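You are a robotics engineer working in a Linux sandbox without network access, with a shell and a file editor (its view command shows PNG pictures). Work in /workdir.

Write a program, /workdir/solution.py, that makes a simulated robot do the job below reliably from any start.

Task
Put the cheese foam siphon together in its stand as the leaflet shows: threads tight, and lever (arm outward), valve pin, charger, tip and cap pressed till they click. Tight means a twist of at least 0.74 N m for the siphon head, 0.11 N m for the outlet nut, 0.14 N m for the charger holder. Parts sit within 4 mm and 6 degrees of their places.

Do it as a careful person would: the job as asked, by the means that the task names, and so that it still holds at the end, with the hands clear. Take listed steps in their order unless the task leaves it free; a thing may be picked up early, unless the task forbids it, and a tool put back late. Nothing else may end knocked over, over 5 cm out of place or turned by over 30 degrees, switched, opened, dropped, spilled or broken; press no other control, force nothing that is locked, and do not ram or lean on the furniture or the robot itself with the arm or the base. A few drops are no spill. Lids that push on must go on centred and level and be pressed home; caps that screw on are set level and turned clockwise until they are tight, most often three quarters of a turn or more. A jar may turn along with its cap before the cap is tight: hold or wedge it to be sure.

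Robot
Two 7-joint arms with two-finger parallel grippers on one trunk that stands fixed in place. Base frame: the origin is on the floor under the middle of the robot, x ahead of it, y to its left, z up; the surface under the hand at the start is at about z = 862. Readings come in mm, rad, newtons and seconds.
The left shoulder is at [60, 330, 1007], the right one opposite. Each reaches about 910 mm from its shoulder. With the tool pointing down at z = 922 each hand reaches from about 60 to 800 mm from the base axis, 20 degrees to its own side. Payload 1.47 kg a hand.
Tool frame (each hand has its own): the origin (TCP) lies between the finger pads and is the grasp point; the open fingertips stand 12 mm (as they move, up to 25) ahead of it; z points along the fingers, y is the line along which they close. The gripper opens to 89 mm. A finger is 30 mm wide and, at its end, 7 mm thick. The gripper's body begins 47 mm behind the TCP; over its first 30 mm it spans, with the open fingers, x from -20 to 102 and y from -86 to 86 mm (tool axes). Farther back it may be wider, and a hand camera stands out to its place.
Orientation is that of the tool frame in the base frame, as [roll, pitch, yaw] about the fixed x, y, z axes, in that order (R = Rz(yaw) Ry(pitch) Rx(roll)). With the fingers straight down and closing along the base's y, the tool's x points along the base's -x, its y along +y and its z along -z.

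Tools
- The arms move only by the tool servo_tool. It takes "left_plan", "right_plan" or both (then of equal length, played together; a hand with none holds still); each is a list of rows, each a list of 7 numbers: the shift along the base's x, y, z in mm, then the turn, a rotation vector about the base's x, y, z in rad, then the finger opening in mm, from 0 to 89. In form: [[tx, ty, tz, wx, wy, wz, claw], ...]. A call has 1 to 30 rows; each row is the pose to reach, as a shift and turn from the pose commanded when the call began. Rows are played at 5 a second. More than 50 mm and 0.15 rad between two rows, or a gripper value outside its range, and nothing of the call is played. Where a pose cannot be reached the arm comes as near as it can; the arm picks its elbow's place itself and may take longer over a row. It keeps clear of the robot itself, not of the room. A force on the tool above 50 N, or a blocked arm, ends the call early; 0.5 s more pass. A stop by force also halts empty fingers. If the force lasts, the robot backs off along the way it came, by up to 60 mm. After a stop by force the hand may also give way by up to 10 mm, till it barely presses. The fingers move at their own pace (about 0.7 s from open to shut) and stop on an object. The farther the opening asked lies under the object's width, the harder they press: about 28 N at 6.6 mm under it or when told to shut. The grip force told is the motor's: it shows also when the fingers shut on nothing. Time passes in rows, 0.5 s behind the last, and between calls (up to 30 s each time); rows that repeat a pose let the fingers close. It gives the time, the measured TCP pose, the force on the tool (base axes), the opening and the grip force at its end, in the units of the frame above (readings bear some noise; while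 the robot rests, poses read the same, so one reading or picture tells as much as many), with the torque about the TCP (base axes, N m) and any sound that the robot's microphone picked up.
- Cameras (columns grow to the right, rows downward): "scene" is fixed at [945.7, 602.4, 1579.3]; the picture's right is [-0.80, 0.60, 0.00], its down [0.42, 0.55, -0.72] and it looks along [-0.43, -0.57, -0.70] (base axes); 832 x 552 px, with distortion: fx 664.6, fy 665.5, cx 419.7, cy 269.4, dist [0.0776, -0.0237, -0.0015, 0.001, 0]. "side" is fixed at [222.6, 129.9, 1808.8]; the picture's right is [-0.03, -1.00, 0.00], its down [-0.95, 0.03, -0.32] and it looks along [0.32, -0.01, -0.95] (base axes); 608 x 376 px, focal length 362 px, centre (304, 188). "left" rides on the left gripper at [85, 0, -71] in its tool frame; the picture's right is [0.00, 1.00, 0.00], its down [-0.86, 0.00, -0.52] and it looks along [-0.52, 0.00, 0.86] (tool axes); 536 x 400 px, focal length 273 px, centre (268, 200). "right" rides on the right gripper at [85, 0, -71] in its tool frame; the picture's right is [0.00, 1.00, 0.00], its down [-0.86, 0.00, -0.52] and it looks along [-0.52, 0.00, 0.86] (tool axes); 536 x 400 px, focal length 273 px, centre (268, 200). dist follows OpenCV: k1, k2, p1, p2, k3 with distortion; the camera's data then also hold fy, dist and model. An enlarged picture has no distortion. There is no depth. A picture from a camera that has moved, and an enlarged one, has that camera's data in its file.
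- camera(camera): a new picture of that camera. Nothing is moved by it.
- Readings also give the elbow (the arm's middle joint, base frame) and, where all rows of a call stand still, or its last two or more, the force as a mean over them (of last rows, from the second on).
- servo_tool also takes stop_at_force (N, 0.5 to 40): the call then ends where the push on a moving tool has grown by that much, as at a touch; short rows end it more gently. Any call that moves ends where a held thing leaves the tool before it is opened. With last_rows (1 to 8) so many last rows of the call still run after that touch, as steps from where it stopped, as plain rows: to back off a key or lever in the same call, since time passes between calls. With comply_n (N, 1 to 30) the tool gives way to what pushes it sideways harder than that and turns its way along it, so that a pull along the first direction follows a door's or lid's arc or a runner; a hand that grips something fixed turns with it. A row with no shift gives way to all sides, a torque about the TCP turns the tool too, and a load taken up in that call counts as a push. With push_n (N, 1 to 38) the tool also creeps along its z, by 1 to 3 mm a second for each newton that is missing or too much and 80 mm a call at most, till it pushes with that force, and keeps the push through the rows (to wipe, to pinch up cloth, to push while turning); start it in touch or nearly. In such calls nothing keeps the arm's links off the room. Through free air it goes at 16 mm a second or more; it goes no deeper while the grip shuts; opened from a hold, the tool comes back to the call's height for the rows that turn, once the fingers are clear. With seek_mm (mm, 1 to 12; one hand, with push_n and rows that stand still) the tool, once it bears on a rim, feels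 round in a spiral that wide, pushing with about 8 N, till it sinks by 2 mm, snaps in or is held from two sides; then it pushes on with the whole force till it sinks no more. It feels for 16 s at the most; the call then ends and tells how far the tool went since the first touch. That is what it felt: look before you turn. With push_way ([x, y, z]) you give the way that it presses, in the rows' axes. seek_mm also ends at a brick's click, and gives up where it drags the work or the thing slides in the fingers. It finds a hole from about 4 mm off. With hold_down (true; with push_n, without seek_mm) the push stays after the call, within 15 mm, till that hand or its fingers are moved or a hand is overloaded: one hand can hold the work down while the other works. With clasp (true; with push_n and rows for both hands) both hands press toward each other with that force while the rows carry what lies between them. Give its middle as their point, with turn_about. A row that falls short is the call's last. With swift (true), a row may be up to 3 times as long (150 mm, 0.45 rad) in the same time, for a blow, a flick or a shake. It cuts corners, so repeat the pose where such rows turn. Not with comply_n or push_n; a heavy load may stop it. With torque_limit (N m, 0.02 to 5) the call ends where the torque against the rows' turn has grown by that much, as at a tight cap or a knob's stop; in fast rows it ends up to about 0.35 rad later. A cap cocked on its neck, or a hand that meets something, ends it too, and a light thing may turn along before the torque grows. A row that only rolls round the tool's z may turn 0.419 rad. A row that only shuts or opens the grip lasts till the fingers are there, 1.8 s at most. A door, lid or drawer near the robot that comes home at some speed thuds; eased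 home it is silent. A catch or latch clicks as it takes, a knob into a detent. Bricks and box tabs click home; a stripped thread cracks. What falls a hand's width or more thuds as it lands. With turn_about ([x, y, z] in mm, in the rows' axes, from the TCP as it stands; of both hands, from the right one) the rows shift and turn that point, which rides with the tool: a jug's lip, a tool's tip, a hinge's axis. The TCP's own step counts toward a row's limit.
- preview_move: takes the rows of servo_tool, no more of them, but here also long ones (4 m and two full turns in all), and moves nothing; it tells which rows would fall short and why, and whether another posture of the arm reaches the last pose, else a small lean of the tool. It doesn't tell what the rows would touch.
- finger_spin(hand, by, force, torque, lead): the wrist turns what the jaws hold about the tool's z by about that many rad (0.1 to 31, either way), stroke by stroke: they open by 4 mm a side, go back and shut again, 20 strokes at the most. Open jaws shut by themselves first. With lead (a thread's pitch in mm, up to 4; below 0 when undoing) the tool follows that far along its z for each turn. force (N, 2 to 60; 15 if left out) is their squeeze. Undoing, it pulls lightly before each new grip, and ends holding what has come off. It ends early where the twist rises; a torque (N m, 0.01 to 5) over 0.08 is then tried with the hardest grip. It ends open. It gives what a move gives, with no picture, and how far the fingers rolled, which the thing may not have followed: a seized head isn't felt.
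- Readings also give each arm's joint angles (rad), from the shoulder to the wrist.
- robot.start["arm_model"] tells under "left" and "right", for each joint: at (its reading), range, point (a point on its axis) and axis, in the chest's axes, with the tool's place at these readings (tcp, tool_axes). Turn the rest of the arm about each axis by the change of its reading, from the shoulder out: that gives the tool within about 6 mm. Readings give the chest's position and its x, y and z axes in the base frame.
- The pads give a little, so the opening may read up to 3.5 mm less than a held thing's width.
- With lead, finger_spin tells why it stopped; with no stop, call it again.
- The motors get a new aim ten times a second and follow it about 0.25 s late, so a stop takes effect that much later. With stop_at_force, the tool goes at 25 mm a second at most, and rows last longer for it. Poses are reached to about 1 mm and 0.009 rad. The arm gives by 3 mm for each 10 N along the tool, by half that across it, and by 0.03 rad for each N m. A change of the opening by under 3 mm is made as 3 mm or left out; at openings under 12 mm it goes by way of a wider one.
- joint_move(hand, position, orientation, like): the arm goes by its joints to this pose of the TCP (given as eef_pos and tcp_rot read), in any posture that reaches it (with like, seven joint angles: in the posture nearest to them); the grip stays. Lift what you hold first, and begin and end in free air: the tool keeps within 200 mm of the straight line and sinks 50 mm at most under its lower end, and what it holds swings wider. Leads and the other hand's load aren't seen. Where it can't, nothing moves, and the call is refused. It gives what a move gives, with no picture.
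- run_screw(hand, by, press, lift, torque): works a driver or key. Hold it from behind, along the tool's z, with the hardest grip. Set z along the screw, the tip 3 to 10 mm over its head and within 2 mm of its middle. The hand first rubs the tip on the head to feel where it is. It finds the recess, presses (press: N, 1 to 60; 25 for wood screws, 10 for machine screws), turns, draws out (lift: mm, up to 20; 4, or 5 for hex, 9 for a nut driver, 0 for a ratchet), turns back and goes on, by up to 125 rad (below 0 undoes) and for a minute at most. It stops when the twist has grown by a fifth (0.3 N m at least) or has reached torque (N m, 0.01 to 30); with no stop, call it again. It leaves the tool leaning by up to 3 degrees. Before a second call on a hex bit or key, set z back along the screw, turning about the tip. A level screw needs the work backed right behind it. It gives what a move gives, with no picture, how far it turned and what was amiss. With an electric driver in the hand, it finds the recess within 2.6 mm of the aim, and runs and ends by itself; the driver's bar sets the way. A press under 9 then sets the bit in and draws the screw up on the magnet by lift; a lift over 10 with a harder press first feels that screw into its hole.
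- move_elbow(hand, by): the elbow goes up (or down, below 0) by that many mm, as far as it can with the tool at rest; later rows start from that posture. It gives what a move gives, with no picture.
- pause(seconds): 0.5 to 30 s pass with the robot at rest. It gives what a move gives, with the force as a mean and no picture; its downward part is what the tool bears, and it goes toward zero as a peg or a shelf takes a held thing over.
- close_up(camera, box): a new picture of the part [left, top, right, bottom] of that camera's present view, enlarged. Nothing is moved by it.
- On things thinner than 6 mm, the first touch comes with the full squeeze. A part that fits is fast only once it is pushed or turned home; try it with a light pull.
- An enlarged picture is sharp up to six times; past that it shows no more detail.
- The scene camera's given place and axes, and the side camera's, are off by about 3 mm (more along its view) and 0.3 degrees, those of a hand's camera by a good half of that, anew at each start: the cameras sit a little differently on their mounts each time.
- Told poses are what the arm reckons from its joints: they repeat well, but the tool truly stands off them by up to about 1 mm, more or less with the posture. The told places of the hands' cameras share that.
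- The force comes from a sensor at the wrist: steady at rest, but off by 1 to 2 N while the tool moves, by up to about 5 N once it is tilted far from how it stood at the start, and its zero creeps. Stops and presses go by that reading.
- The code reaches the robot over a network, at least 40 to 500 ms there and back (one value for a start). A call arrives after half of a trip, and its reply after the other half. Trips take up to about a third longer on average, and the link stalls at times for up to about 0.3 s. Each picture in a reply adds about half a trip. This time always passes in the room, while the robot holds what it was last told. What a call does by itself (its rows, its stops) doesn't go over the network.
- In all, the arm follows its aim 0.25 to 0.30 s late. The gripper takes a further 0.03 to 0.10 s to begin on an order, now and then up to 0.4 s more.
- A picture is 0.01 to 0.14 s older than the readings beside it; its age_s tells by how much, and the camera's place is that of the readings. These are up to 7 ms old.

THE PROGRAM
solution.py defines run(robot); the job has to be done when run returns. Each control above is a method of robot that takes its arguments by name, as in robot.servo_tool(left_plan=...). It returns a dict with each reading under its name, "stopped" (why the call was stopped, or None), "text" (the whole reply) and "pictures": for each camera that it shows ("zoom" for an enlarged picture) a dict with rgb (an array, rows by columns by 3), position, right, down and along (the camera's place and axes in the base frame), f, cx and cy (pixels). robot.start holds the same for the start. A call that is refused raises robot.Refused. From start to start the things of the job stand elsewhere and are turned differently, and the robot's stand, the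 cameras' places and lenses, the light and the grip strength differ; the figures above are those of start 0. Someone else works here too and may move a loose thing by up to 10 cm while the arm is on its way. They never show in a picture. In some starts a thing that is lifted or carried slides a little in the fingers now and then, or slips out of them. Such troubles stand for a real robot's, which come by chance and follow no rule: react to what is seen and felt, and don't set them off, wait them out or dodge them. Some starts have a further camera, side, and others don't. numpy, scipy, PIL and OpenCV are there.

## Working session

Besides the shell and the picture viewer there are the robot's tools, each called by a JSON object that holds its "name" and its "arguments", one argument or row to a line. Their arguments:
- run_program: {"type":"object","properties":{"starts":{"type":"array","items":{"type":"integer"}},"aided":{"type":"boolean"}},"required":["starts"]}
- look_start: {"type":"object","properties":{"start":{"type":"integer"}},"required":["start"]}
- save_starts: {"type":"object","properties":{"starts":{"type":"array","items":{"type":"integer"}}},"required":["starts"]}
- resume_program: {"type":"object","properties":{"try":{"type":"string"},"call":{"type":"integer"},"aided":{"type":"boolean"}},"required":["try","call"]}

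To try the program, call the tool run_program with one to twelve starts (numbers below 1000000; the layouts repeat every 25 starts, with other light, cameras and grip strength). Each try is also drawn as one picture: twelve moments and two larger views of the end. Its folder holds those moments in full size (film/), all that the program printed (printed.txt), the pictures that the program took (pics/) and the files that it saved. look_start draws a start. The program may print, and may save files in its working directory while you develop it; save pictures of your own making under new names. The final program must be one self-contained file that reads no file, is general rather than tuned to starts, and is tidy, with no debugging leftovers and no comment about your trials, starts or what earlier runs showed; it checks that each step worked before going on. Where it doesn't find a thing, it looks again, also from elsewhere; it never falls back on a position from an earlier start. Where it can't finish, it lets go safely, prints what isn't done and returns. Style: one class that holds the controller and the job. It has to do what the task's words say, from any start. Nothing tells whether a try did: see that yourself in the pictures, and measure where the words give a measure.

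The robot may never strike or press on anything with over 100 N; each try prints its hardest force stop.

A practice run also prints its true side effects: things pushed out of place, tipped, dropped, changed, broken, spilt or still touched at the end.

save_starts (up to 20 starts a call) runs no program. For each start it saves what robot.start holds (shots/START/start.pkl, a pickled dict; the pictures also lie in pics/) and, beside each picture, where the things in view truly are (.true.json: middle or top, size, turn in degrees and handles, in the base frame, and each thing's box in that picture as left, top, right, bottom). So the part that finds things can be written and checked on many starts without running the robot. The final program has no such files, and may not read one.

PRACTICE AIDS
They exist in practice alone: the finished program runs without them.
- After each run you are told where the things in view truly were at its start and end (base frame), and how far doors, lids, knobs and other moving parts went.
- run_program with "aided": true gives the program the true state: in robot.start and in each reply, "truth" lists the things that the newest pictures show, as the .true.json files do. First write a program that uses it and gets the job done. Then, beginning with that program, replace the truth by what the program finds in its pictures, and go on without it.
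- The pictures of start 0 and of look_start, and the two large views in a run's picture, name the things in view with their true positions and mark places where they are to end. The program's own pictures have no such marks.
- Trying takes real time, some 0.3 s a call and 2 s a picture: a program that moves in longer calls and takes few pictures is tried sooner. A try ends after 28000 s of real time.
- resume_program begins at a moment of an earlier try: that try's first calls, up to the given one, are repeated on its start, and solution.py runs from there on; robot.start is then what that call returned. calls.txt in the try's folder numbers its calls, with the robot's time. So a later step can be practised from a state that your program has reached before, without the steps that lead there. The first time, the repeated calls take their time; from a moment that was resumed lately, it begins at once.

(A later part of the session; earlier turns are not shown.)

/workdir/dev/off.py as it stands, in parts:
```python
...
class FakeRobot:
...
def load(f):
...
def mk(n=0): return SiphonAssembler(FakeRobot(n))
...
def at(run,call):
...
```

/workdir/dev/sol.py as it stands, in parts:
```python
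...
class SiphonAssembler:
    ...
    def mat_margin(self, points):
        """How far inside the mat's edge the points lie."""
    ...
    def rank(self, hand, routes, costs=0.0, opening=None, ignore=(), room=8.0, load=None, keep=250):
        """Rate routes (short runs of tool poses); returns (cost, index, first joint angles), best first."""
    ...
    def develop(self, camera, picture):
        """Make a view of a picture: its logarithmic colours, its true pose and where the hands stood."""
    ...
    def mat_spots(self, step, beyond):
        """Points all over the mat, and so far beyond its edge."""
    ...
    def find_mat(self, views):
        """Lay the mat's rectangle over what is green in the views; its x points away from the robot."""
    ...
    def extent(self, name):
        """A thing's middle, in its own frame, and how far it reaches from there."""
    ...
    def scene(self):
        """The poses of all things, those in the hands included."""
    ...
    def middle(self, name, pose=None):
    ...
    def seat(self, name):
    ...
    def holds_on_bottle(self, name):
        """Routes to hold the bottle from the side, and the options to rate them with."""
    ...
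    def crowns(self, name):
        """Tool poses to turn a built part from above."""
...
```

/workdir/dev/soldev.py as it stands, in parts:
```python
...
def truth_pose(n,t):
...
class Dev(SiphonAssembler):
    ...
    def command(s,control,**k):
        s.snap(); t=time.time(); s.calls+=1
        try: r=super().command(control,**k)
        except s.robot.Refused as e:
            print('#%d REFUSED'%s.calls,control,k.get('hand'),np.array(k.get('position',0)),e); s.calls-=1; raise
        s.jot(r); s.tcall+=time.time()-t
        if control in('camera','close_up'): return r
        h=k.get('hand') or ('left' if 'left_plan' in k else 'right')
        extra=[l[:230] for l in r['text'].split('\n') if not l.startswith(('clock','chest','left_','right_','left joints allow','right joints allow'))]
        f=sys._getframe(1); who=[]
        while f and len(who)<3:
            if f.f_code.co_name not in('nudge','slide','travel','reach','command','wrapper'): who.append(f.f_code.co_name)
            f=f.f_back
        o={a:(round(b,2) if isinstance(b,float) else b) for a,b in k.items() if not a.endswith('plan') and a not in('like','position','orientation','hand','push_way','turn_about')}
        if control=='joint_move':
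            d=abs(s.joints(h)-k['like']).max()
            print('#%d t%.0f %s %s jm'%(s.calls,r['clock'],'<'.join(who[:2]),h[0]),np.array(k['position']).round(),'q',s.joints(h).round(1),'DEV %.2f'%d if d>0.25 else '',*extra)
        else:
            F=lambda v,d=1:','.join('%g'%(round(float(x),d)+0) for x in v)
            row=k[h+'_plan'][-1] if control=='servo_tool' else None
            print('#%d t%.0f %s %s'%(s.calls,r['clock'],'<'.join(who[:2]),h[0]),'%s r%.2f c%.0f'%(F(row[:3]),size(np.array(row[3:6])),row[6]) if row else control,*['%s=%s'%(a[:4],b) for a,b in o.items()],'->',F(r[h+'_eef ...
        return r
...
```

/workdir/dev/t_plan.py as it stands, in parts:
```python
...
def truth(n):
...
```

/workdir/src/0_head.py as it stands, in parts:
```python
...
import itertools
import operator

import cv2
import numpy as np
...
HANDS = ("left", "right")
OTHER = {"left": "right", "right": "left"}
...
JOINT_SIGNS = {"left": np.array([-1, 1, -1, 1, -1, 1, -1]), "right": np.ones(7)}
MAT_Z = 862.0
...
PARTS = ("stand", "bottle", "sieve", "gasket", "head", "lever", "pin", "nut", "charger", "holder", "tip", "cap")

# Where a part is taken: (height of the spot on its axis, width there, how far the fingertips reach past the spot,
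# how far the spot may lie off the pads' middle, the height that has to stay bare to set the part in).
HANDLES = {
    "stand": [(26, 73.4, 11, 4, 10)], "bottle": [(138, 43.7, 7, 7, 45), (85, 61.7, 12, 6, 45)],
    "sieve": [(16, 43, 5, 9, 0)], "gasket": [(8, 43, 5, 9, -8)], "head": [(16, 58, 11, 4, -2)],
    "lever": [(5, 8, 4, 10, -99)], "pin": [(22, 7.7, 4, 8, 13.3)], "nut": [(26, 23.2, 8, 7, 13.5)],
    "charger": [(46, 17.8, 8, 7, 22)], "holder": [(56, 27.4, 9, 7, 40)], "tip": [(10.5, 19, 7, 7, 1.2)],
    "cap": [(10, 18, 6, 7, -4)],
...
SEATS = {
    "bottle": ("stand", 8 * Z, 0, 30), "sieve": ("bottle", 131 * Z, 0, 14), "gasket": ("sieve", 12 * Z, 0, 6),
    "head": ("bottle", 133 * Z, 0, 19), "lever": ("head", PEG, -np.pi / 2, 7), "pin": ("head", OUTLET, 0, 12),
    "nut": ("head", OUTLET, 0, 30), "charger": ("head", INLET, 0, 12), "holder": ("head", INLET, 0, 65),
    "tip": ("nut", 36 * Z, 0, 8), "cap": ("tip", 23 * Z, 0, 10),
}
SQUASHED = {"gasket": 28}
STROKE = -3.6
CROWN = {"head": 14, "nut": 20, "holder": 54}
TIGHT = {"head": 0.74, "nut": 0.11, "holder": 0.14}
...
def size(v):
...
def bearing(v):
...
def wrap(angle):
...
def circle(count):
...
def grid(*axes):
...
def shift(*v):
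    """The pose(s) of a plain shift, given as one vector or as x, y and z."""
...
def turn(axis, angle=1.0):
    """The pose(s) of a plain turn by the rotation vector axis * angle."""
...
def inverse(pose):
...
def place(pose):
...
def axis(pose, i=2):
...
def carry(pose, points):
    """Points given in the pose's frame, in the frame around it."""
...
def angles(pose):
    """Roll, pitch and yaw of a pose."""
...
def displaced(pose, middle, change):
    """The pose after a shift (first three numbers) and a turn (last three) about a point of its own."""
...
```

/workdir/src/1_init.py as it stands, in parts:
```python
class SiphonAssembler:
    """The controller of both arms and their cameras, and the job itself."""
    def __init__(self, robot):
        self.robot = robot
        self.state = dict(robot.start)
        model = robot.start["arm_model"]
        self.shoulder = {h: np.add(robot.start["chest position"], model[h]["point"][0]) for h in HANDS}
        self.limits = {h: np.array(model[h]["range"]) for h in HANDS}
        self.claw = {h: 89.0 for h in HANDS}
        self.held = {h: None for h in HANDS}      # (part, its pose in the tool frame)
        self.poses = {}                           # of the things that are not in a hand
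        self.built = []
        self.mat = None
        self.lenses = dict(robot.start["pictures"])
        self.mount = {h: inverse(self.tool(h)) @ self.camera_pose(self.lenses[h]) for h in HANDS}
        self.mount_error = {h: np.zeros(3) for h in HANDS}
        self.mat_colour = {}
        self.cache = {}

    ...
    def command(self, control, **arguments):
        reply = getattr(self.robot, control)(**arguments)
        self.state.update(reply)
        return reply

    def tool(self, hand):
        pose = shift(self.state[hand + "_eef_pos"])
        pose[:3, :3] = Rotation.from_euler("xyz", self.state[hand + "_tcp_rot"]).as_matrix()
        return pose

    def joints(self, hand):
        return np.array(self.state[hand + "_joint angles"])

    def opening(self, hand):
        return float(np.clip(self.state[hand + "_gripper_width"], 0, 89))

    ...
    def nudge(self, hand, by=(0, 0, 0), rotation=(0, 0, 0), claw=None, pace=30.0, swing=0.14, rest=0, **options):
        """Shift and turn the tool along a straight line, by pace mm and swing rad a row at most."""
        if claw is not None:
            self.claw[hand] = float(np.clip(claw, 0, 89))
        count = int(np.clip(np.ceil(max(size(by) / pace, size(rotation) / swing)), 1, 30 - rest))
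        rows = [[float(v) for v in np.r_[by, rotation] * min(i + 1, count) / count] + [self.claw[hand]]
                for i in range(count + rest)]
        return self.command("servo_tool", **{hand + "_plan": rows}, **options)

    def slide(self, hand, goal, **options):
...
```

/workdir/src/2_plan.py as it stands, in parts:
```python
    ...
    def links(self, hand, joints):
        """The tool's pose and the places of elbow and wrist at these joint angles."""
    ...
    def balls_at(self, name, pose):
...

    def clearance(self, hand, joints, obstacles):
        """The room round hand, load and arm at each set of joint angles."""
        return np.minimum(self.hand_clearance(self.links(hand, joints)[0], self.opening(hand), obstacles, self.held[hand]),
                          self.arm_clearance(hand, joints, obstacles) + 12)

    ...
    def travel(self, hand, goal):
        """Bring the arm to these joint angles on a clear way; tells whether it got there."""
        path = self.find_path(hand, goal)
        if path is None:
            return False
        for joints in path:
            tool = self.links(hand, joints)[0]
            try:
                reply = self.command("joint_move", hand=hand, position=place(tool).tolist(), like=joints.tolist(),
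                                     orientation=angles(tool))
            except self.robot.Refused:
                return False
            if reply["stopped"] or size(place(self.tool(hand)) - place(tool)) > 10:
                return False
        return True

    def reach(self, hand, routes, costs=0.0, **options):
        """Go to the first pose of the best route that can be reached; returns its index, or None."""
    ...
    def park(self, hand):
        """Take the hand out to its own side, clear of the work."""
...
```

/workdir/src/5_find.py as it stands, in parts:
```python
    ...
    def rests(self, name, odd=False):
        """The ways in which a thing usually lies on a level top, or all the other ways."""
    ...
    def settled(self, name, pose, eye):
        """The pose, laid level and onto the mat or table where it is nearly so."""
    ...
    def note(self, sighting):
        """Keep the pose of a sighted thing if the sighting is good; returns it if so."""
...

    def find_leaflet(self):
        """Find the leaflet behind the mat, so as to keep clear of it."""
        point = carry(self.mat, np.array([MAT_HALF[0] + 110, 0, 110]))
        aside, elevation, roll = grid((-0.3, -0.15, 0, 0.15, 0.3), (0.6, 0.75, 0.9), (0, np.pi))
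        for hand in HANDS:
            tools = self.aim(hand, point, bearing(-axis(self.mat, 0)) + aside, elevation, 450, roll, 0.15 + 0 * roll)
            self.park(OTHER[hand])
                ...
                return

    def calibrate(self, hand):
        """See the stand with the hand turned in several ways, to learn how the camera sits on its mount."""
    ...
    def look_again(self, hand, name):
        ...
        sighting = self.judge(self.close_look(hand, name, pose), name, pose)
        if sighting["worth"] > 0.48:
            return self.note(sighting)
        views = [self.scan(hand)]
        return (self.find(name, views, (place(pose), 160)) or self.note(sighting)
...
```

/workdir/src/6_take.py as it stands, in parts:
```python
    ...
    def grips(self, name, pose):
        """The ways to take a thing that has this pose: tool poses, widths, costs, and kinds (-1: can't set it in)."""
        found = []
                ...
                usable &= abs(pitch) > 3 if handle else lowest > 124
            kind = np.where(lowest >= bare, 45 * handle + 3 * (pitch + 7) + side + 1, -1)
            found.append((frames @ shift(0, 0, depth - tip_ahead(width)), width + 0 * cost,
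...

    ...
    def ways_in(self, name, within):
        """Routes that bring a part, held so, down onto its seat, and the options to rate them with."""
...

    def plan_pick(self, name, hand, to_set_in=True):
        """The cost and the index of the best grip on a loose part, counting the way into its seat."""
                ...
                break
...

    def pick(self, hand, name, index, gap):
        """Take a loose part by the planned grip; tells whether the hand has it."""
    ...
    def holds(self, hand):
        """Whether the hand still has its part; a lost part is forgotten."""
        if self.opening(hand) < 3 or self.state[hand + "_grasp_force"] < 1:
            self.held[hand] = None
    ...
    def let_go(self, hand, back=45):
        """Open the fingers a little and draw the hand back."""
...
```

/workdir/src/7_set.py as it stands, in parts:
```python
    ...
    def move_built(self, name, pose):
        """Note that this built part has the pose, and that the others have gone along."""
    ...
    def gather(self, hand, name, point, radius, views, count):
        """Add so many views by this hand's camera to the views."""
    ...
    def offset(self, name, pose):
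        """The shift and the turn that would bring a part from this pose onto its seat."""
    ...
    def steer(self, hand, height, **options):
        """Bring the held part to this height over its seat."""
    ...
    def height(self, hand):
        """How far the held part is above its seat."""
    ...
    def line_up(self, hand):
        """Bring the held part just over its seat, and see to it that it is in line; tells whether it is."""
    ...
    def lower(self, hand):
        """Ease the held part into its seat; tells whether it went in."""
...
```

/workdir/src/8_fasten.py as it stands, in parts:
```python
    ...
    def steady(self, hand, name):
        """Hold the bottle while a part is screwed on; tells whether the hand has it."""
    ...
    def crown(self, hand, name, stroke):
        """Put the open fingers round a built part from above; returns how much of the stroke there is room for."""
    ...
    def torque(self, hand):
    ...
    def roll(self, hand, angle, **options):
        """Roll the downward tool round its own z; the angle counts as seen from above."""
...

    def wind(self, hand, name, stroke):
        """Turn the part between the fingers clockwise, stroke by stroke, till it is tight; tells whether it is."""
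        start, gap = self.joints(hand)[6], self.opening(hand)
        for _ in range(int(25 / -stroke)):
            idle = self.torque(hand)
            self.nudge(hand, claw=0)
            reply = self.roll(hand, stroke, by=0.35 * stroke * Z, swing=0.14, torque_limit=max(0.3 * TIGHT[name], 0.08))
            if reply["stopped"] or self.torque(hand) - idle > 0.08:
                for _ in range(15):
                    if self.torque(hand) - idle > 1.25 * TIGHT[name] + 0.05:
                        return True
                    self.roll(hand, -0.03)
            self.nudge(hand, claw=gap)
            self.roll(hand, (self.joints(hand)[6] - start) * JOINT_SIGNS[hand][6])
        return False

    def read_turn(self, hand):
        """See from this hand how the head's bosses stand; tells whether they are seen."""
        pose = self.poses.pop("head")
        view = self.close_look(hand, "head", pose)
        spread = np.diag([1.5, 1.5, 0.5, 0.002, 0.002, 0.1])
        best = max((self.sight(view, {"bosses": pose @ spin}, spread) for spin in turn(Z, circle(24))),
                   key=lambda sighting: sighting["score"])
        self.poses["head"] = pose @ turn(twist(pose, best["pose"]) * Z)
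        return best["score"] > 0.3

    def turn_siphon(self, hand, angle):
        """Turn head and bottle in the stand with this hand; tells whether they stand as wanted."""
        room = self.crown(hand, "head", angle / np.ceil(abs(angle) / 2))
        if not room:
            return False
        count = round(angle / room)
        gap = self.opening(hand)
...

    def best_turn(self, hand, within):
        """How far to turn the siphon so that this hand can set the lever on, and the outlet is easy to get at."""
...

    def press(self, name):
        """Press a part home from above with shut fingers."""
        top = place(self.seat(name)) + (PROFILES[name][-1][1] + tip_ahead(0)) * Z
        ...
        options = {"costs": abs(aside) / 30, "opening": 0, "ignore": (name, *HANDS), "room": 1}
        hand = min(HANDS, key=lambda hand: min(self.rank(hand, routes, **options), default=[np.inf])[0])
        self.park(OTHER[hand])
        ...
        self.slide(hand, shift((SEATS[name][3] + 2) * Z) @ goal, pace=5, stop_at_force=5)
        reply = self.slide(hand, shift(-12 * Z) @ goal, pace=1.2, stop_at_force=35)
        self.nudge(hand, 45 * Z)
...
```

```bash
cd /workdir; cat > tmp/a.py <<'E'
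import sys; sys.path.insert(0,'/workdir/dev')
from off import *
import json
mats={}
for n in range(20):
    s=mk(n); views=[s.develop(c,p) for c,p in s.robot.start['pictures'].items()]
    ok=s.find_mat([v for v in views if v['camera']!='side']); mats[n]=s.mat
    T={}
    for f in glob.glob('shots/%d/pics/*.true.json'%n):
        d=json.load(open(f))
        for t in (d if isinstance(d,list) else d['things']): T[t['name'].split()[-1]]=t
    c=np.array(T['stand']['centre'])
    print(n,ok,place(s.mat)[:2],round(np.degrees(bearing(axis(s.mat,0)))),'stand',c[:2],[round(size((c-s.shoulder[h])[:2])) for h in HANDS],s.shoulder['left'].round(),[k for k in PARTS if k not in T])
pickle.dump(mats,open('tmp/mats.pkl','wb'))
s=mk(0); s.mat=mats[0]
for x in range(300,720,50):
    row=''
    for y in range(0,400,50):
        s.poses={'stand':shift(x,y,MAT_Z)}; s.built=['stand']
        for p in PARTS[1:10]: s.poses[p]=s.seat(p); s.built.append(p)
        r,o=s.holds_on_bottle('holder')
        steps = np.r_[shift(0, 0, [-50]), turn(Z, np.linspace(0, -1.05 * STROKE, 9))]
        c=[min(s.rank(h,s.crowns('holder')[:,None]@steps,ignore=(*s.built,*HANDS)),default=[99])[0] for h in HANDS]+[min(s.rank('right',r,**o),default=[99])[0]]
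        row+=' %4.1f/%4.1f/%4.1f'%tuple(c)
    print(x,row)
E
python3 tmp/a.py; cat dev/t_plan.py
```

```text
0 True [585.86  42.43] -45 stand [494. 105.] [489, 614] [  60.  330. 1007.] []
1 True [517.98 -25.46] -45 stand [523. -28.] [585, 553] [  60.  330. 1007.] []
2 True [588.19 -28.08] -46 stand [563. -36.] [622, 583] [  60.  330. 1007.] []
3 True [520.8  -28.28] -45 stand [503.  63.] [517, 592] [  60.  330. 1007.] []
4 True [392. -60.] 0 stand [390. -50.] [503, 433] [  60.  330. 1007.] []
5 True [549.09   5.66] -45 stand [513.   6.] [557, 564] [  60.  330. 1007.] []
6 True [551.92 -70.71] -45 stand [445.   1.] [506, 508] [  60.  330. 1007.] []
7 True [583.03  39.6 ] -45 stand [344. -46.] [471, 402] [  60.  330. 1007.] []
8 True [632. -20.] 0 stand [697. -13.] [723, 711] [  60.  330. 1007.] []
9 True [616.97 -67.88] -45 stand [603. -80.] [680, 598] [  60.  330. 1007.] []
10 True [536.  88.] 0 stand [517.  92.] [515, 622] [  60.  330. 1007.] []
11 True [585.86 -31.11] -45 stand [625. -47.] [679, 632] [  60.  330. 1007.] []
12 True [583.03 -28.28] -45 stand [466. -16.] [533, 513] [  60.  330. 1007.] []
13 True [484.  36.] 0 stand [460.  19.] [507, 531] [  60.  330. 1007.] []
14 True [552.07   9.32] -46 stand [575.   4.] [610, 614] [  60.  330. 1007.] []
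15 True [551.92   8.49] -45 stand [694. 209.] [645, 832] [  60.  330. 1007.] []
16 True [632.  -8.] 0 stand [615. 202.] [569, 769] [  60.  330. 1007.] []
17 True [586.5   37.01] -46 stand [671.  95.] [655, 744] [  60.  330. 1007.] []
18 True [536.  -8.] 0 stand [537. -18.] [591, 570] [  60.  330. 1007.] []
19 True [515.15 -33.94] -45 stand [513. -29.] [578, 544] [  60.  330. 1007.] []
300   0.6/ 0.1/ 0.3  0.5/ 0.2/ 0.3  0.5/ 0.2/ 0.3  0.6/ 0.9/ 0.3  0.5/99.0/ 0.4  0.6/99.0/ 0.4  0.6/99.0/ 0.4  0.5/99.0/ 0.4
350   0.5/ 0.1/ 0.3  0.5/ 0.2/ 0.3  0.6/ 0.4/ 0.4  0.5/ 1.7/ 0.4  0.6/99.0/ 0.4  0.5/99.0/ 0.4  0.6/99.0/ 0.4  0.5/99.0/ 0.4
400   0.5/ 0.2/ 0.4  0.6/ 0.2/ 0.4  0.5/ 1.4/ 0.4  0.5/99.0/ 0.4  0.6/99.0/ 0.4  0.5/99.0/ 0.4  0.6/99.0/ 0.4  0.5/99.0/ 0.4
450   0.6/ 0.3/ 0.4  0.6/ 1.3/ 0.4  0.5/99.0/ 0.4  0.6/99.0/ 0.4  0.6/99.0/ 0.4  0.5/99.0/ 0.4  0.6/99.0/ 0.4  0.6/99.0/ 0.4
500   1.8/ 1.5/ 0.4  1.0/99.0/ 0.4  0.5/99.0/ 0.4  0.6/99.0/ 0.4  0.6/99.0/ 0.4  0.6/99.0/ 0.4  0.6/99.0/ 0.4  0.6/99.0/ 0.4
550  99.0/99.0/ 0.4 99.0/99.0/ 0.4  1.6/99.0/ 0.4  1.0/99.0/ 0.4  0.6/99.0/ 0.4  0.6/99.0/ 0.4  0.6/99.0/ 0.4  0.6/99.0/ 0.5
600  99.0/99.0/ 0.4 99.0/99.0/ 0.4 99.0/99.0/ 0.4 99.0/99.0/ 0.4  2.1/99.0/ 0.4  1.8/99.0/ 0.4  1.6/99.0/ 0.5  1.6/99.0/ 1.1
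650  99.0/99.0/ 0.4 99.0/99.0/ 0.4 99.0/99.0/ 0.4 99.0/99.0/ 0.4 99.0/99.0/ 0.4 99.0/99.0/ 0.5 99.0/99.0/ 0.9 99.0/99.0/ 2.2
700  99.0/99.0/ 0.4 99.0/99.0/ 0.4 99.0/99.0/ 0.4 99.0/99.0/ 0.4 99.0/99.0/ 0.5 99.0/99.0/ 1.0 99.0/99.0/ 2.3 99.0/99.0/99.0
import sys; sys.path.insert(0,'/workdir/dev')
from off import *
import json
def truth(n):
    T={}
    for f in glob.glob('/workdir/shots/%d/pics/*.true.json'%n):
        d=json.load(open(f))
        for t in (d if isinstance(d,list) else d.get('things',[])): T[t['name'].split()[-1]]=t
    return T
def setup(n):
    s=mk(n); T=truth(n)
    s.find_mat([s.develop(c,p) for c,p in s.robot.start['pictures'].items() if c!='side'])
    s.poses={k:truth_pose(k,t) for k,t in T.items()}
    s.built=['stand']
    return s
if __name__=='__main__':
  for n in map(int,sys.argv[1:]):
    s=setup(n); out=[]; t=time.time()
    for name in PARTS[1:]:
        r=[]
        for h in HANDS:
            c,i,g=s.plan_pick(name,h)
            k=s.grips(name,s.poses[name])[3][i] if i is not None else 0
            r.append((c,h[0],(k%45//3-7)*15,g))
        c,h,p,g=min(r); out.append('%s %s%.1f/%d%s'%(name[:3],h,c,p,'' if g==16 else '!'))
        s.poses[name]=s.seat(name); s.built.append(name)
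    print(n,' '.join(out),'%.0fs'%(time.time()-t),flush=True)
```

```bash
cd /workdir; python3 - <<'E'
import re
def sub(f,a,b,n=1):
    t=open(f).read(); assert a in t,(f,a); open(f,'w').write(t.replace(a,b) if n==0 else t.replace(a,b,n))
def cut(f,start,end,new):
    t=open(f).read(); i=t.index(start); j=t.index(end,i) if end else len(t); open(f,'w').write(t[:i]+new+t[j:])
open('dev/ed.py','w').write('''def sub(f,a,b,n=1):
    f='/workdir/'+f; t=open(f).read(); assert a in t,(f,a); open(f,'w').write(t.replace(a,b) if n==0 else t.replace(a,b,n))
def cut(f,start,end,new):
    f='/workdir/'+f; t=open(f).read(); i=t.index(start); j=t.index(end,i+1) if end else len(t); open(f,'w').write(t[:i]+new+t[j:])
''')
sub('src/1_init.py','''        self.built = []
''','''        self.built = []                           # the parts that sit in the siphon
        self.done = []                            # those of them that are fast and checked
        self.clicks = 0
''')
sub('src/1_init.py','''        self.state.update(reply)
''','''        self.state.update(reply)
        self.clicks += bool(re.search("heard:.*(snap|click)", reply["text"]))
''')
sub('src/0_head.py','import operator\n','import operator\nimport re\n')
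sub('src/0_head.py','STROKE = -3.6\n','CLICKING = ("lever", "pin", "charger", "tip", "cap")\nSTROKE = -3.6\n')
sub('src/5_find.py','''        if sighting["worth"] > 0.48:
            return self.note(sighting)
        views''','''        if sighting["shown"] > 0.5:
            sighting["worth"] = max(sighting["worth"], sighting["score"] - 0.1)
        if sighting["worth"] > 0.45:
            return self.note(sighting)
        views''')
cut('src/2_plan.py','''            except self.robot.Refused:
                return False''','''            if reply["stopped"] or''','''            except self.robot.Refused:
                if abs(joints - self.joints(hand)).max() > 0.8:
                    return False
                reply = self.slide(hand, tool, pace=10)
''')
cut('src/6_take.py','    def plan_pick(','    def pick(','''    def spot_costs(self, name, spots):
        """How crowded and how hard to reach these spots are for a thing."""
        balls = np.concatenate([self.balls_at(other, pose) for other, pose in self.poses.items() if other != name])
        gaps = size(spots[:, None, :2] - balls[:, :2]) - balls[:, 3] - min(self.extent(name)[1], 61)
        heights = 80 if name == "stand" else np.minimum(balls[:, 2] - MAT_Z, 140)
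        near, far = np.sort([size((spots - self.shoulder[hand])[:, :2]) for hand in HANDS], 0)
        costs = (4 * np.exp(-gaps / (15 + 0.4 * heights)).max(1) + np.maximum(far - 580, 0) / 60
                 + np.maximum(near - EASY_REACH + 30, 0) / (12 if name == "stand" else 60)
                 + np.maximum(330 - near, 0) / 40)
        return np.where(gaps.min(1) > 8, costs, np.inf)

    def ways_down(self, name, within):
        """Routes that lay a thing, held so, on a free spot of the mat, and the options to rate them with."""
        spots = self.mat_spots(15, -min(self.extent(name)[1], 60) - 8)
        costs, chosen = self.spot_costs(name, spots), []
        for i in np.argsort(costs):
            if len(chosen) < 5 and all(size(spots[i] - spots[chosen]) > 55):
                chosen.append(i)
        if name != "lever":
            within = within @ turn(Z, bearing(within[1]) + np.array([0.5, -0.5]) * np.pi)
        lying = np.array(self.rests(name)[::24]) @ inverse(within)
        spot, spin, side = grid(chosen, circle(12), (0, 1))
        tools = shift(spots[spot]) @ turn(Z, spin) @ lying[side]
        return shift(0, 0, (50, 0)) @ tools[:, None], {
            "costs": costs[spot], "opening": HANDLES[name][-1][1] + 11, "room": 2, "ignore": (name, *HANDS)}

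    def plan_pick(self, name, onward):
        """The best way to take a loose thing, counting the onward routes: (cost, hand, grip, gap to the fingers)."""
        pose = self.poses[name]
        tools, widths, costs, kinds = self.grips(name, pose)
        chosen = np.flatnonzero(np.isfinite(costs) & ((kinds > 0) | (onward == self.ways_down)))
        routes = tools[chosen, None] @ shift(0, 0, (-55, -20, 0))
        best, later = (np.inf, None, None, None), {}
        for (gap, room, extra), hand in itertools.product(((16, 1.5, 0), (7, 0.5, 1.5), (7, -3, 6)), HANDS):
            if extra > best[0] or not len(chosen):
                break
            opening = min(widths.max() + gap, 89)
            for cost, i, _ in self.rank(hand, routes, costs[chosen] + extra, opening, (name, *HANDS), room, keep=600):
                if cost > best[0]:
                    break
                key = hand, kinds[chosen[i]]
                if key not in later:
                    ways, options = onward(name, inverse(tools[chosen[i]]) @ pose)
                    later[key] = self.effort(hand, ways, **options)
                if cost + later[key] < best[0]:
                    best = cost + later[key], hand, chosen[i], gap
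        return best

''')
sub('src/6_take.py','np.where(lowest >= bare, 45 * handle + 3 * (pitch + 7) + side + 1, -1)','np.where(lowest >= bare, 1, -1) * (45 * handle + 3 * (pitch + 7) + side + 2)')
sub('src/6_take.py',"kinds (-1: can't set it in)","kinds (below 0: can't set it in)")
sub('src/6_take.py','def pick(self, hand, name, index, gap)','def pick(self, name, hand, index, gap)')
sub('src/2_plan.py','''    def clearance(self''','''    def effort(self, hand, routes, **options):
        """The cost of the best of the routes."""
        return min(self.rank(hand, routes, **options), default=[np.inf])[0]

    def clearance(self''')
open('src/6_take.py','a').write('''    def put_down(self, hand):
        """Lay what the hand holds on a free spot, turned so that it is easy to take again; tells whether it did."""
        name, within = self.held[hand]
        routes, options = self.ways_down(name, within)
        if name == PARTS[len(self.built)] != "stand":
            costs = np.full(len(routes), np.inf)
            for _, index, _ in list({plan[1]: plan for plan in self.rank(hand, routes, **options)}.values())[:16]:
                self.poses[name] = routes[index, -1] @ within
                costs[index] = min(self.plan_pick(name, self.ways_in)[0], 50)
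                del self.poses[name]
                if costs[index] < EASY_PICK / 2:
                    break
            options["costs"] = costs
        index = self.reach(hand, routes, **options)
        if index is None or not self.holds(hand):
            return False
        self.slide(hand, shift(8 * Z) @ routes[index, -1], pace=5, stop_at_force=4)
        self.slide(hand, shift(-3 * Z) @ routes[index, -1], pace=1.5, stop_at_force=3)
        self.let_go(hand)
        self.poses[name] = routes[index, -1] @ within
        return True

    def relay(self, name):
        """Move a loose thing to a free spot; tells whether it did."""
        for _ in range(4):
            if not self.locate(name):
                return False
            cost, hand, index, gap = self.plan_pick(name, self.ways_down)
            if hand is None:
                return False
            if self.pick(name, hand, index, gap) and self.put_down(hand):
                return True
        return False

    def make_room(self, name):
        """Move the nearest loose part away from a thing; tells whether it did."""
        loose = [other for other in PARTS[1:] if other in self.poses and other not in (name, *self.built)]
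        loose.sort(key=lambda other: size(self.middle(other) - self.middle(name)) - self.extent(other)[1])
        return any(self.relay(other) for other in loose[:2])

    def fetch(self, name):
        """Get a part into a hand, by a grip that can set it in; returns the hand, or None."""
        moves = 0
        for _ in range(9):
            if not self.locate(name):
                return None
            cost, hand, index, gap = self.plan_pick(name, self.ways_in)
            if cost > EASY_PICK * (1 + moves) and (self.relay(name) or hand is None and self.make_room(name)):
                moves += 1
                continue
            if hand is None or name not in self.poses:
                return None
            if name == "lever":
                self.face(hand, inverse(self.grips(name, self.poses[name])[0][index]) @ self.poses[name])
            if self.pick(name, hand, index, gap):
                return hand
        return None

''')
sub('src/0_head.py','STROKE = -3.6\n','EASY_REACH = 540\nEASY_PICK = 6.0\nSTROKE = -3.6\n')
sub('src/5_find.py','''    def find_leaflet(''','''    def locate(self, name):
        return name in self.poses or self.hunt([name])

    def find_leaflet(''')
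cut('src/8_fasten.py','    def wind(','    def read_turn(','''    def wind(self, hand, name, stroke):
        """Turn the part between the fingers clockwise, stroke by stroke, till it is tight; tells whether it is."""
        start, gap = self.joints(hand)[6], self.opening(hand)
        for count in range(1, int(36 / -stroke)):
            idle = self.torque(hand)
            self.nudge(hand, claw=0)
            reply = self.roll(hand, stroke, by=0.35 * stroke * Z, swing=0.4 if count * stroke > -12 else 0.2,
                              torque_limit=max(0.3 * TIGHT[name], 0.1))
            twists = [self.torque(hand)]
            if reply["stopped"] or twists[0] - idle > 0.08:
                while len(twists) < 16 and twists[-1] - idle < 1.2 * TIGHT[name] + 0.05:
                    self.roll(hand, -0.03)
                    twists.append(self.torque(hand))
            self.nudge(hand, claw=gap)
            if max(twists) - (idle + self.torque(hand)) / 2 > 1.05 * TIGHT[name] + 0.03:
                return True
            self.roll(hand, (self.joints(hand)[6] - start) * JOINT_SIGNS[hand][6])
        return False

    def screw(self, name):
        """Screw a part tight with one hand while the other holds the bottle; tells whether it is tight."""
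        routes, options = self.holds_on_bottle(name)
        hand = min(HANDS, key=lambda hand: self.effort(OTHER[hand], routes, **options)
                   + self.effort(hand, shift(45 * Z) @ self.crowns(name), ignore=(*self.built, *HANDS)))
        self.park(hand)
        stroke = self.steady(OTHER[hand], name) and self.crown(hand, name, STROKE)
        tight = stroke and self.wind(hand, name, stroke)
        self.nudge(hand, 45 * Z, pace=15)
        self.let_go(OTHER[hand], 70)
        return tight and (name != "head" or self.read_turn(hand))

''')
cut('src/8_fasten.py','    def best_turn(','    def press(','''    def face(self, hand, within):
        """Turn the siphon so that this hand can set the lever on, and the outlet is easy to get at."""
        routes, options = self.ways_in("lever", within)
        head = self.poses["head"]
        outlet_away = np.cos(bearing(-axis(head, 0)) + circle(24) - bearing(place(head)))
        index = self.rank(hand, routes, 0.5 * outlet_away + 0.4 * (circle(24) > 0), **options)[0][1]
        if index:
            nearer = min(HANDS, key=lambda hand: size(self.shoulder[hand] - place(head)))
            self.park(OTHER[nearer])
            self.turn_siphon(nearer, wrap(circle(24)[index]))

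''')
cut('src/8_fasten.py','''        reply = self.slide(hand, shift(-12''',None,'''        self.slide(hand, shift(-2 * Z) @ goal, pace=1.5, stop_at_force=4)
        for push in (14, 26, 38):
            if not self.clicks:
                self.nudge(hand, rest=5, push_n=push)
        self.nudge(hand, (SEATS[name][3] + 45) * Z, pace=15)
        return self.clicks > 0

''')
sub('src/8_fasten.py','min(self.rank(hand, routes, **options), default=[np.inf])[0])','self.effort(hand, routes, **options))')
sub('src/8_fasten.py','shift(0, 0, [-50])','shift(0, 0, [-45])')
sub('src/8_fasten.py','"""Press a part home from above with shut fingers."""','"""Press a part home from above with shut fingers; tells whether it clicked."""')
open('src/7_set.py','a').write('''    def find_siphon(self):
        """Look for the stand anew; what is built has gone along with it."""
        built = {name: self.poses.pop(name) for name in self.built}
        found = self.hunt(["stand"]) and self.poses["stand"]
        self.poses.update(built)
        if found is not False:
            self.move_built("stand", shift(place(found - built["stand"])) @ built["stand"])

    def set_in(self, hand):
        """Set the held part into its seat and let it go; tells whether it stays there."""
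        name = self.held[hand][0]
        self.clicks = 0
        for attempt in range(5):
            if not self.line_up(hand):
                if attempt and self.holds(hand):
                    self.put_down(hand)
                    self.find_siphon()
            elif self.lower(hand):
                break
            elif self.holds(hand):
                self.steer(hand, SEATS[name][3] + 12)
            if not self.holds(hand):
                return False
        else:
            self.put_down(hand)
            return False
        if name in CLICKING[1:]:
            self.nudge(hand, -(self.height(hand) + 4) * Z, pace=1, stop_at_force=25)
        self.let_go(hand)
        self.poses[name] = shift(place(self.seat(name))) @ turn(Z, bearing(axis(self.poses[name], 0)))
        self.built.append(name)
        return True

    def sits(self, name):
        """See from two sides whether a built part is in its place: None if it is gone."""
        pose, (middle, reach) = self.poses[name], self.extent(name)
        hand = max(HANDS, key=lambda hand: size(place(self.tool(hand) - pose)))
        self.park(OTHER[hand])
        views = self.gather(hand, name, carry(pose, middle), max(reach + 12, 34), [], 2)
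        seen, score = self.measure(name, pose, np.diag([1, 1, 3, 0.04, 0.04, 0.05]), views)
        by, rotation = self.offset(name, seen)
        self.poses[name] = displaced(seen, np.zeros(3), np.r_[by, rotation])
        return None if score < 0.22 else bool(size(by) < 3.5 and size(rotation) < 0.1)

''')
open('src/9_run.py','w').write('''    # ------------------------------------------------------------------ the job

    def prepare(self):
        """Find everything, and bring the stand within easy reach; tells whether the work can begin."""
        if not self.find_mat([self.develop(camera, self.lenses[camera]) for camera in ("scene", *HANDS)]):
            return False
        self.find_leaflet()
        self.hunt(SEARCH_ORDER)
        for _ in range(3):
            if not self.locate("stand"):
                return False
            if min(size((place(self.poses["stand"]) - self.shoulder[hand])[:2]) for hand in HANDS) > EASY_REACH:
                self.relay("stand") or self.make_room("stand")
        for hand in HANDS:
            self.park(OTHER[hand])
            self.calibrate(hand)
        self.built, self.done = ["stand"], ["stand"]
        return True

    def fasten(self, name):
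        """Make a part fast in the way that it needs; tells whether it is."""
        if name in TIGHT:
            return self.screw(name)
        return name not in CLICKING or self.clicks > 0 or self.press(name)

    def install(self, name):
        """Fetch a part, set it in, make it fast and check it; tells whether all that worked."""
        for _ in range(6):
            if name not in self.built:
                hand = self.fetch(name)
                if hand is None:
                    return False
                if not self.set_in(hand):
                    continue
            fast = self.fasten(name)
            sits = self.sits(name)
            if fast and sits:
                return True
            if sits is None:
                self.built.remove(name)
                del self.poses[name]
        return False

    def withdraw(self):
        """Lay down what the hands still hold, and take them clear."""
        for hand in HANDS:
            if self.holds(hand):
                self.put_down(hand)
            self.park(hand)

    def run(self):
        try:
            if self.prepare():
                self.done += itertools.takewhile(self.install, PARTS[1:])
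        except self.robot.Refused as refusal:
            print("A move was refused:", refusal)
        self.withdraw()
        missing = [name for name in PARTS[1:] if name not in self.done]
        print("Not fitted: " + ", ".join(missing) if missing else "The siphon is put together.")


def run(robot):
    SiphonAssembler(robot).run()
''')
sub('src/0_head.py','\n# Where a part is taken','''SEARCH_ORDER = ("stand", "block", "bottle", "head", "sieve", "gasket", "holder", "charger", "cap", "pin", "nut", "tip",
                "lever")

# Where a part is taken''')
E
cat > dev/dry.py <<'E'
"""kinematic dry run of the planning on true poses"""
import sys; sys.path.insert(0,'/workdir/dev')
from off import *
from t_plan import truth
class Dry(SiphonAssembler):
    def __init__(s,n):
        super().__init__(FakeRobot(n)); s.T={k:truth_pose(k,t) for k,t in truth(n).items()}; s.out=[]; s.calls=0; s.n=n
        if os.path.exists('/workdir/tmp/poses%d.pkl'%n): s.T.update(pickle.load(open('/workdir/tmp/poses%d.pkl'%n,'rb')))
    def setq(s,h,q):
        t=s.links(h,q)[0]; s.state[h+'_joint angles']=list(q); s.state[h+'_eef_pos']=list(place(t)); s.state[h+'_tcp_rot']=angles(t)
    def command(s,c,**k):
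        s.calls+=1
        if c=='joint_move': s.setq(k['hand'],np.array(k['like']))
        elif c=='servo_tool':
            h='left' if 'left_plan' in k else 'right'; t0=s.tool(h); q=s.joints(h)
            for row in k[h+'_plan'][::-1][::3][::-1]:
                goal=displaced(t0,np.zeros(3),np.array(row[:6]))
                for _ in range(8):
                    tools=s.links(h,q+np.r_[np.zeros((1,7)),1e-4*np.eye(7)])[0]
                    m=np.c_[(place(goal)-place(tools))/150,Rotation.from_matrix(goal[:3,:3]@tools[:,:3,:3].swapaxes(1,2)).as_rotvec()]
                    if size(m[0])<1e-4: break
                    J=(m[0]-m[1:])/1e-4; q=np.clip(q+J@np.linalg.solve(J.T@J+1e-3*np.eye(6),m[0]),*s.limits[h].T)
            s.setq(h,q); f=sys._getframe(2)
            while f.f_code.co_name in('slide','steer'): f=f.f_back
            if size(place(s.tool(h)-goal))>2: s.out.append('SHORT(%s %.0f)'%(f.f_code.co_name,size(place(s.tool(h)-goal))))
            w=row[6]; g=0
            if f.f_code.co_name=='pick' and w in(0,28): w=SQUASHED.get(f.f_locals['name'],f.f_locals['width']); g=28
            elif f.f_code.co_name=='steady' and w==0: w=61; g=28
            elif s.held[h] : w=s.opening(h); g=28
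            s.state[h+'_gripper_width']=w; s.state[h+'_grasp_force']=g
            if 'push_n' in k: s.clicks+=1
        return {'stopped':None,'text':''}
    def find_mat(s,v): s.mat=pickle.load(open('/workdir/tmp/mats.pkl','rb'))[s.n]; return True
    def find_leaflet(s): s.poses['leaflet']=s.T['leaflet']
    def hunt(s,names):
        for k in names: s.poses[k]=s.settled(k,s.T[k],place(s.T[k])+380*Z)
        return True
    def look_again(s,h,name): return {'pose':s.poses[name]}
    def shoot(s,h,*a): return {'pose':s.tool(h)@s.mount[h]}
    def measure(s,name,pose,spread,views):
        if len(views)<2+(name not in s.built): s.out.append('VIEWS%d'%len(views))
        return pose,.5
    def centre(s,*a): return True
    def read_turn(s,*a): return True
    def wind(s,h,name,stroke):
        if stroke!=STROKE: s.out.append('STROKE%.1f'%stroke)
        return True
    def plan_pick(s,name,onward):
        r=super().plan_pick(name,onward)
        if sys._getframe(1).f_code.co_name!='put_down':
            k=abs(s.grips(name,s.poses[name])[3][r[2]])-1 if r[1] else 21
            s.out.append('%s%s %s%.1f/%d%s'%('| ' if onward==s.ways_in else '~',name[:3],(r[1] or '-')[0],r[0],(k%45//3-7)*15,'' if r[3]==16 else '!'))
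        return r
for m in 'pick put_down line_up steady crown press screw turn_siphon calibrate make_room'.split():
    def w(s,*a,m=m):
        r=getattr(SiphonAssembler,m)(s,*a)
        if not r: s.out.append('FAIL-'+m)
        if m=='put_down' and not s.built: s.out.append(str(place(s.scene()['stand'])[:2].round()))
        return r
    setattr(Dry,m,w)
if __name__=='__main__':
    for n in map(int,sys.argv[1:]):
        s=Dry(n); t=time.time()
        try: s.run()
        except Exception: traceback.print_exc(file=sys.stdout)
        print(n,' '.join(s.out),'calls',s.calls,'%.0fs'%(time.time()-t),flush=True)
E
dev/mk; export OMP_NUM_THREADS=1 OPENBLAS_NUM_THREADS=1; (timeout 560 python3 dev/dry.py 0 2 4 6 8 10 > tmp/d0.txt 2>&1 &  timeout 560 python3 dev/dry.py 1 3 5 7 9 11 > tmp/d1.txt 2>&1; wait); cat tmp/d0.txt tmp/d1.txt | grep -v '^The siphon' | cut -c1-700
```

```text
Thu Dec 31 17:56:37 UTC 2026
Traceback (most recent call last):
  File "/workdir/dev/dry.py", line 64, in <module>
    try: s.run()
         ~~~~~^^
  File "/workdir/dev/soldev.py", line 1677, in run
    if self.prepare():
       ~~~~~~~~~~~~^^
  File "/workdir/dev/soldev.py", line 1631, in prepare
    self.find_leaflet()
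    ~~~~~~~~~~~~~~~~~^^
  File "/workdir/dev/dry.py", line 34, in find_leaflet
    def find_leaflet(s): s.poses['leaflet']=s.T['leaflet']
                                            ~~~^^^^^^^^^^^
KeyError: 'leaflet'
0  calls 0 0s
Traceback (most recent call last):
  File "/workdir/dev/dry.py", line 64, in <module>
    try: s.run()
         ~~~~~^^
  File "/workdir/dev/soldev.py", line 1677, in run
    if self.prepare():
       ~~~~~~~~~~~~^^
  File "/workdir/dev/soldev.py", line 1631, in prepare
    self.find_leaflet()
    ~~~~~~~~~~~~~~~~~^^
  File "/workdir/dev/dry.py", line 34, in find_leaflet
    def find_leaflet(s): s.poses['leaflet']=s.T['leaflet']
                                            ~~~^^^^^^^^^^^
KeyError: 'leaflet'
2  calls 0 0s
Not fitted: pin, nut, charger, holder, tip, cap
4 | bot r0.3/0 | sie r0.4/0 | gas l0.4/0 | hea r0.4/0 | lev r1.4/90 | pin -inf/0! ~pin -inf/0! ~hol l1.4/105 | pin -inf/0! ~pin -inf/0! ~hol l0.9/90 | pin -inf/0! ~pin -inf/0! ~hol l0.8/90 | pin -inf/0! ~pin -inf/0! ~hol l0.8/90 | pin -inf/0! ~pin -inf/0! ~hol l0.8/90 | pin -inf/0! ~pin -inf/0! ~hol l0.8/90 | pin -inf/0! ~pin -inf/0! ~hol l0.8/90 | pin -inf/0! ~pin -inf/0! ~hol l0.8/90 | pin -inf/0! ~pin -inf/0! ~hol l0.8/90 calls 284 48s
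Traceback (most recent call last):
  File "/workdir/dev/dry.py", line 64, in <module>
    try: s.run()
         ~~~~~^^
  File "/workdir/dev/soldev.py", line 1677, in run
    if self.prepare():
       ~~~~~~~~~~~~^^
  File "/workdir/dev/soldev.py", line 1631, in prepare
    self.find_leaflet()
    ~~~~~~~~~~~~~~~~~^^
  File "/workdir/dev/dry.py", line 34, in find_leaflet
    def find_leaflet(s): s.poses['leaflet']=s.T['leaflet']
                                            ~~~^^^^^^^^^^^
KeyError: 'leaflet'
6  calls 0 0s
Traceback (most recent call last):
  File "/workdir/dev/dry.py", line 64, in <module>
    try: s.run()
         ~~~~~^^
  File "/workdir/dev/soldev.py", line 1677, in run
    if self.prepare():
       ~~~~~~~~~~~~^^
  File "/workdir/dev/soldev.py", line 1631, in prepare
    self.find_leaflet()
    ~~~~~~~~~~~~~~~~~^^
  File "/workdir/dev/dry.py", line 34, in find_leaflet
    def find_leaflet(s): s.poses['leaflet']=s.T['leaflet']
                                            ~~~^^^^^^^^^^^
KeyError: 'leaflet'
8  calls 0 0s
Traceback (most recent call last):
  File "/workdir/dev/dry.py", line 64, in <module>
    try: s.run()
         ~~~~~^^
  File "/workdir/dev/soldev.py", line 1677, in run
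    if self.prepare():
       ~~~~~~~~~~~~^^
  File "/workdir/dev/soldev.py", line 1631, in prepare
    self.find_leaflet()
    ~~~~~~~~~~~~~~~~~^^
  File "/workdir/dev/dry.py", line 34, in find_leaflet
    def find_leaflet(s): s.poses['leaflet']=s.T['leaflet']
                                            ~~~^^^^^^^^^^^
KeyError: 'leaflet'
10  calls 0 0s
1 ~sta l2.4/0 [429. -73.] | bot r0.6/-60 | sie r0.8/-15 | gas l0.5/0 | hea l1.3/-15 VIEWS2 | lev l1.7/90 | pin l1.5/90 | nut r0.9/105 | cha r1.0/90 | hol l0.8/75 | tip l1.1/-90 | cap r0.9/0 calls 403 54s
3 | bot r0.6/-60 | sie l0.6/0 | gas l0.4/0 | hea l0.8/-15 | lev l1.3/90 | pin r1.4/90 | nut r0.9/-90 | cha l0.9/90 | hol r0.9/-90 | tip r0.9/90 | cap l0.7/0 calls 376 42s
Traceback (most recent call last):
  File "/workdir/dev/dry.py", line 64, in <module>
    try: s.run()
         ~~~~~^^
  File "/workdir/dev/soldev.py", line 1677, in run
    if self.prepare():
       ~~~~~~~~~~~~^^
  File "/workdir/dev/soldev.py", line 1631, in prepare
    self.find_leaflet()
    ~~~~~~~~~~~~~~~~~^^
  File "/workdir/dev/dry.py", line 34, in find_leaflet
    def find_leaflet(s): s.poses['leaflet']=s.T['leaflet']
                                            ~~~^^^^^^^^^^^
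KeyError: 'leaflet'
5  calls 0 0s
7 | bot l0.8/-15 VIEWS2 | sie l0.9/15 | gas l1.8/-30 | hea l0.4/0 | lev r5.0/-75! | pin l1.5/90 | nut r1.0/-90 | cha l1.1/90 | hol r0.9/-105 | tip r2.5/-105 | cap l0.7/0 calls 380 47s
Traceback (most recent call last):
  File "/workdir/dev/dry.py", line 64, in <module>
    try: s.run()
         ~~~~~^^
  File "/workdir/dev/soldev.py", line 1677, in run
    if self.prepare():
       ~~~~~~~~~~~~^^
  File "/workdir/dev/soldev.py", line 1631, in prepare
    self.find_leaflet()
    ~~~~~~~~~~~~~~~~~^^
  File "/workdir/dev/dry.py", line 34, in find_leaflet
    def find_leaflet(s): s.poses['leaflet']=s.T['leaflet']
                                            ~~~^^^^^^^^^^^
KeyError: 'leaflet'
9  calls 0 0s
Traceback (most recent call last):
  File "/workdir/dev/dry.py", line 64, in <module>
    try: s.run()
         ~~~~~^^
  File "/workdir/dev/soldev.py", line 1677, in run
    if self.prepare():
       ~~~~~~~~~~~~^^
  File "/workdir/dev/soldev.py", line 1631, in prepare
    self.find_leaflet()
    ~~~~~~~~~~~~~~~~~^^
  File "/workdir/dev/dry.py", line 34, in find_leaflet
    def find_leaflet(s): s.poses['leaflet']=s.T['leaflet']
                                            ~~~^^^^^^^^^^^
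KeyError: 'leaflet'
11  calls 0 0s
```

```bash
cd /workdir; sed -i "s/s.poses\['leaflet'\]=s.T\['leaflet'\]/s.poses['leaflet']=s.T.get('leaflet',s.mat@shift(237,0,-12)@turn(Y,.52))/; s/traceback.print_exc(file=sys.stdout)/traceback.print_exc(-1,file=sys.stdout)/" dev/dry.py; cat > tmp/a.py <<'E'
import sys; sys.path.insert(0,'/workdir/dev')
from dry import *
for n in (2,4,10,18):
    s=Dry(n); s.find_mat(0); s.hunt(SEARCH_ORDER); t=truth(n)['pin']
    print(n,t['centre'],t['tilt'],t['size'],s.middle('pin'),s.mat_margin(s.middle('pin')),np.isfinite(s.grips('pin',s.poses['pin'])[2]).sum(),sorted((round(float((size(s.balls_at(k,p)[:,:3]-s.middle('pin'))-s.balls(k)[:,3]).min())),k) for k,p in s.poses.items())[1:3])
E
python3 tmp/a.py; ls runs | tr '\n' ' '
```

```text
2 [531.0, 73.0, 866.0] 90 [8.0, 8.0, 30.0] [531.    72.99 865.85] 75.06061557731363 12 [(43, 'gasket'), (54, 'stand')]
4 [310.0, -23.0, 866.0] 90 [8.0, 8.0, 30.0] [310.   -22.99 865.85] 105.50091377957438 12 [(25, 'stand'), (32, 'head')]
10 [496.0, -17.0, 866.0] 90 [8.0, 8.0, 30.0] [496.   -17.   865.85] 147.4967602373464 12 [(51, 'stand'), (53, 'holder')]
18 [520.0, -112.0, 866.0] 90 [8.0, 8.0, 30.0] [ 520.   -112.    865.85] 171.50384856370601 12 [(36, 'stand'), (38, 'charger')]
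002_start2 003_start4 004_start4 005_start4 006_start15 006_start18 007_start0 007_start13 007_start14 007_start17 007_start19 007_start2 007_start6 007_start7 008_start15 008_start18 008_start4 008_start6 009_start10 009_start3 010_start10 011_start10 012_start1 012_start12 012_start3 013_start12 014_start12 015_start12 016_start12 
```

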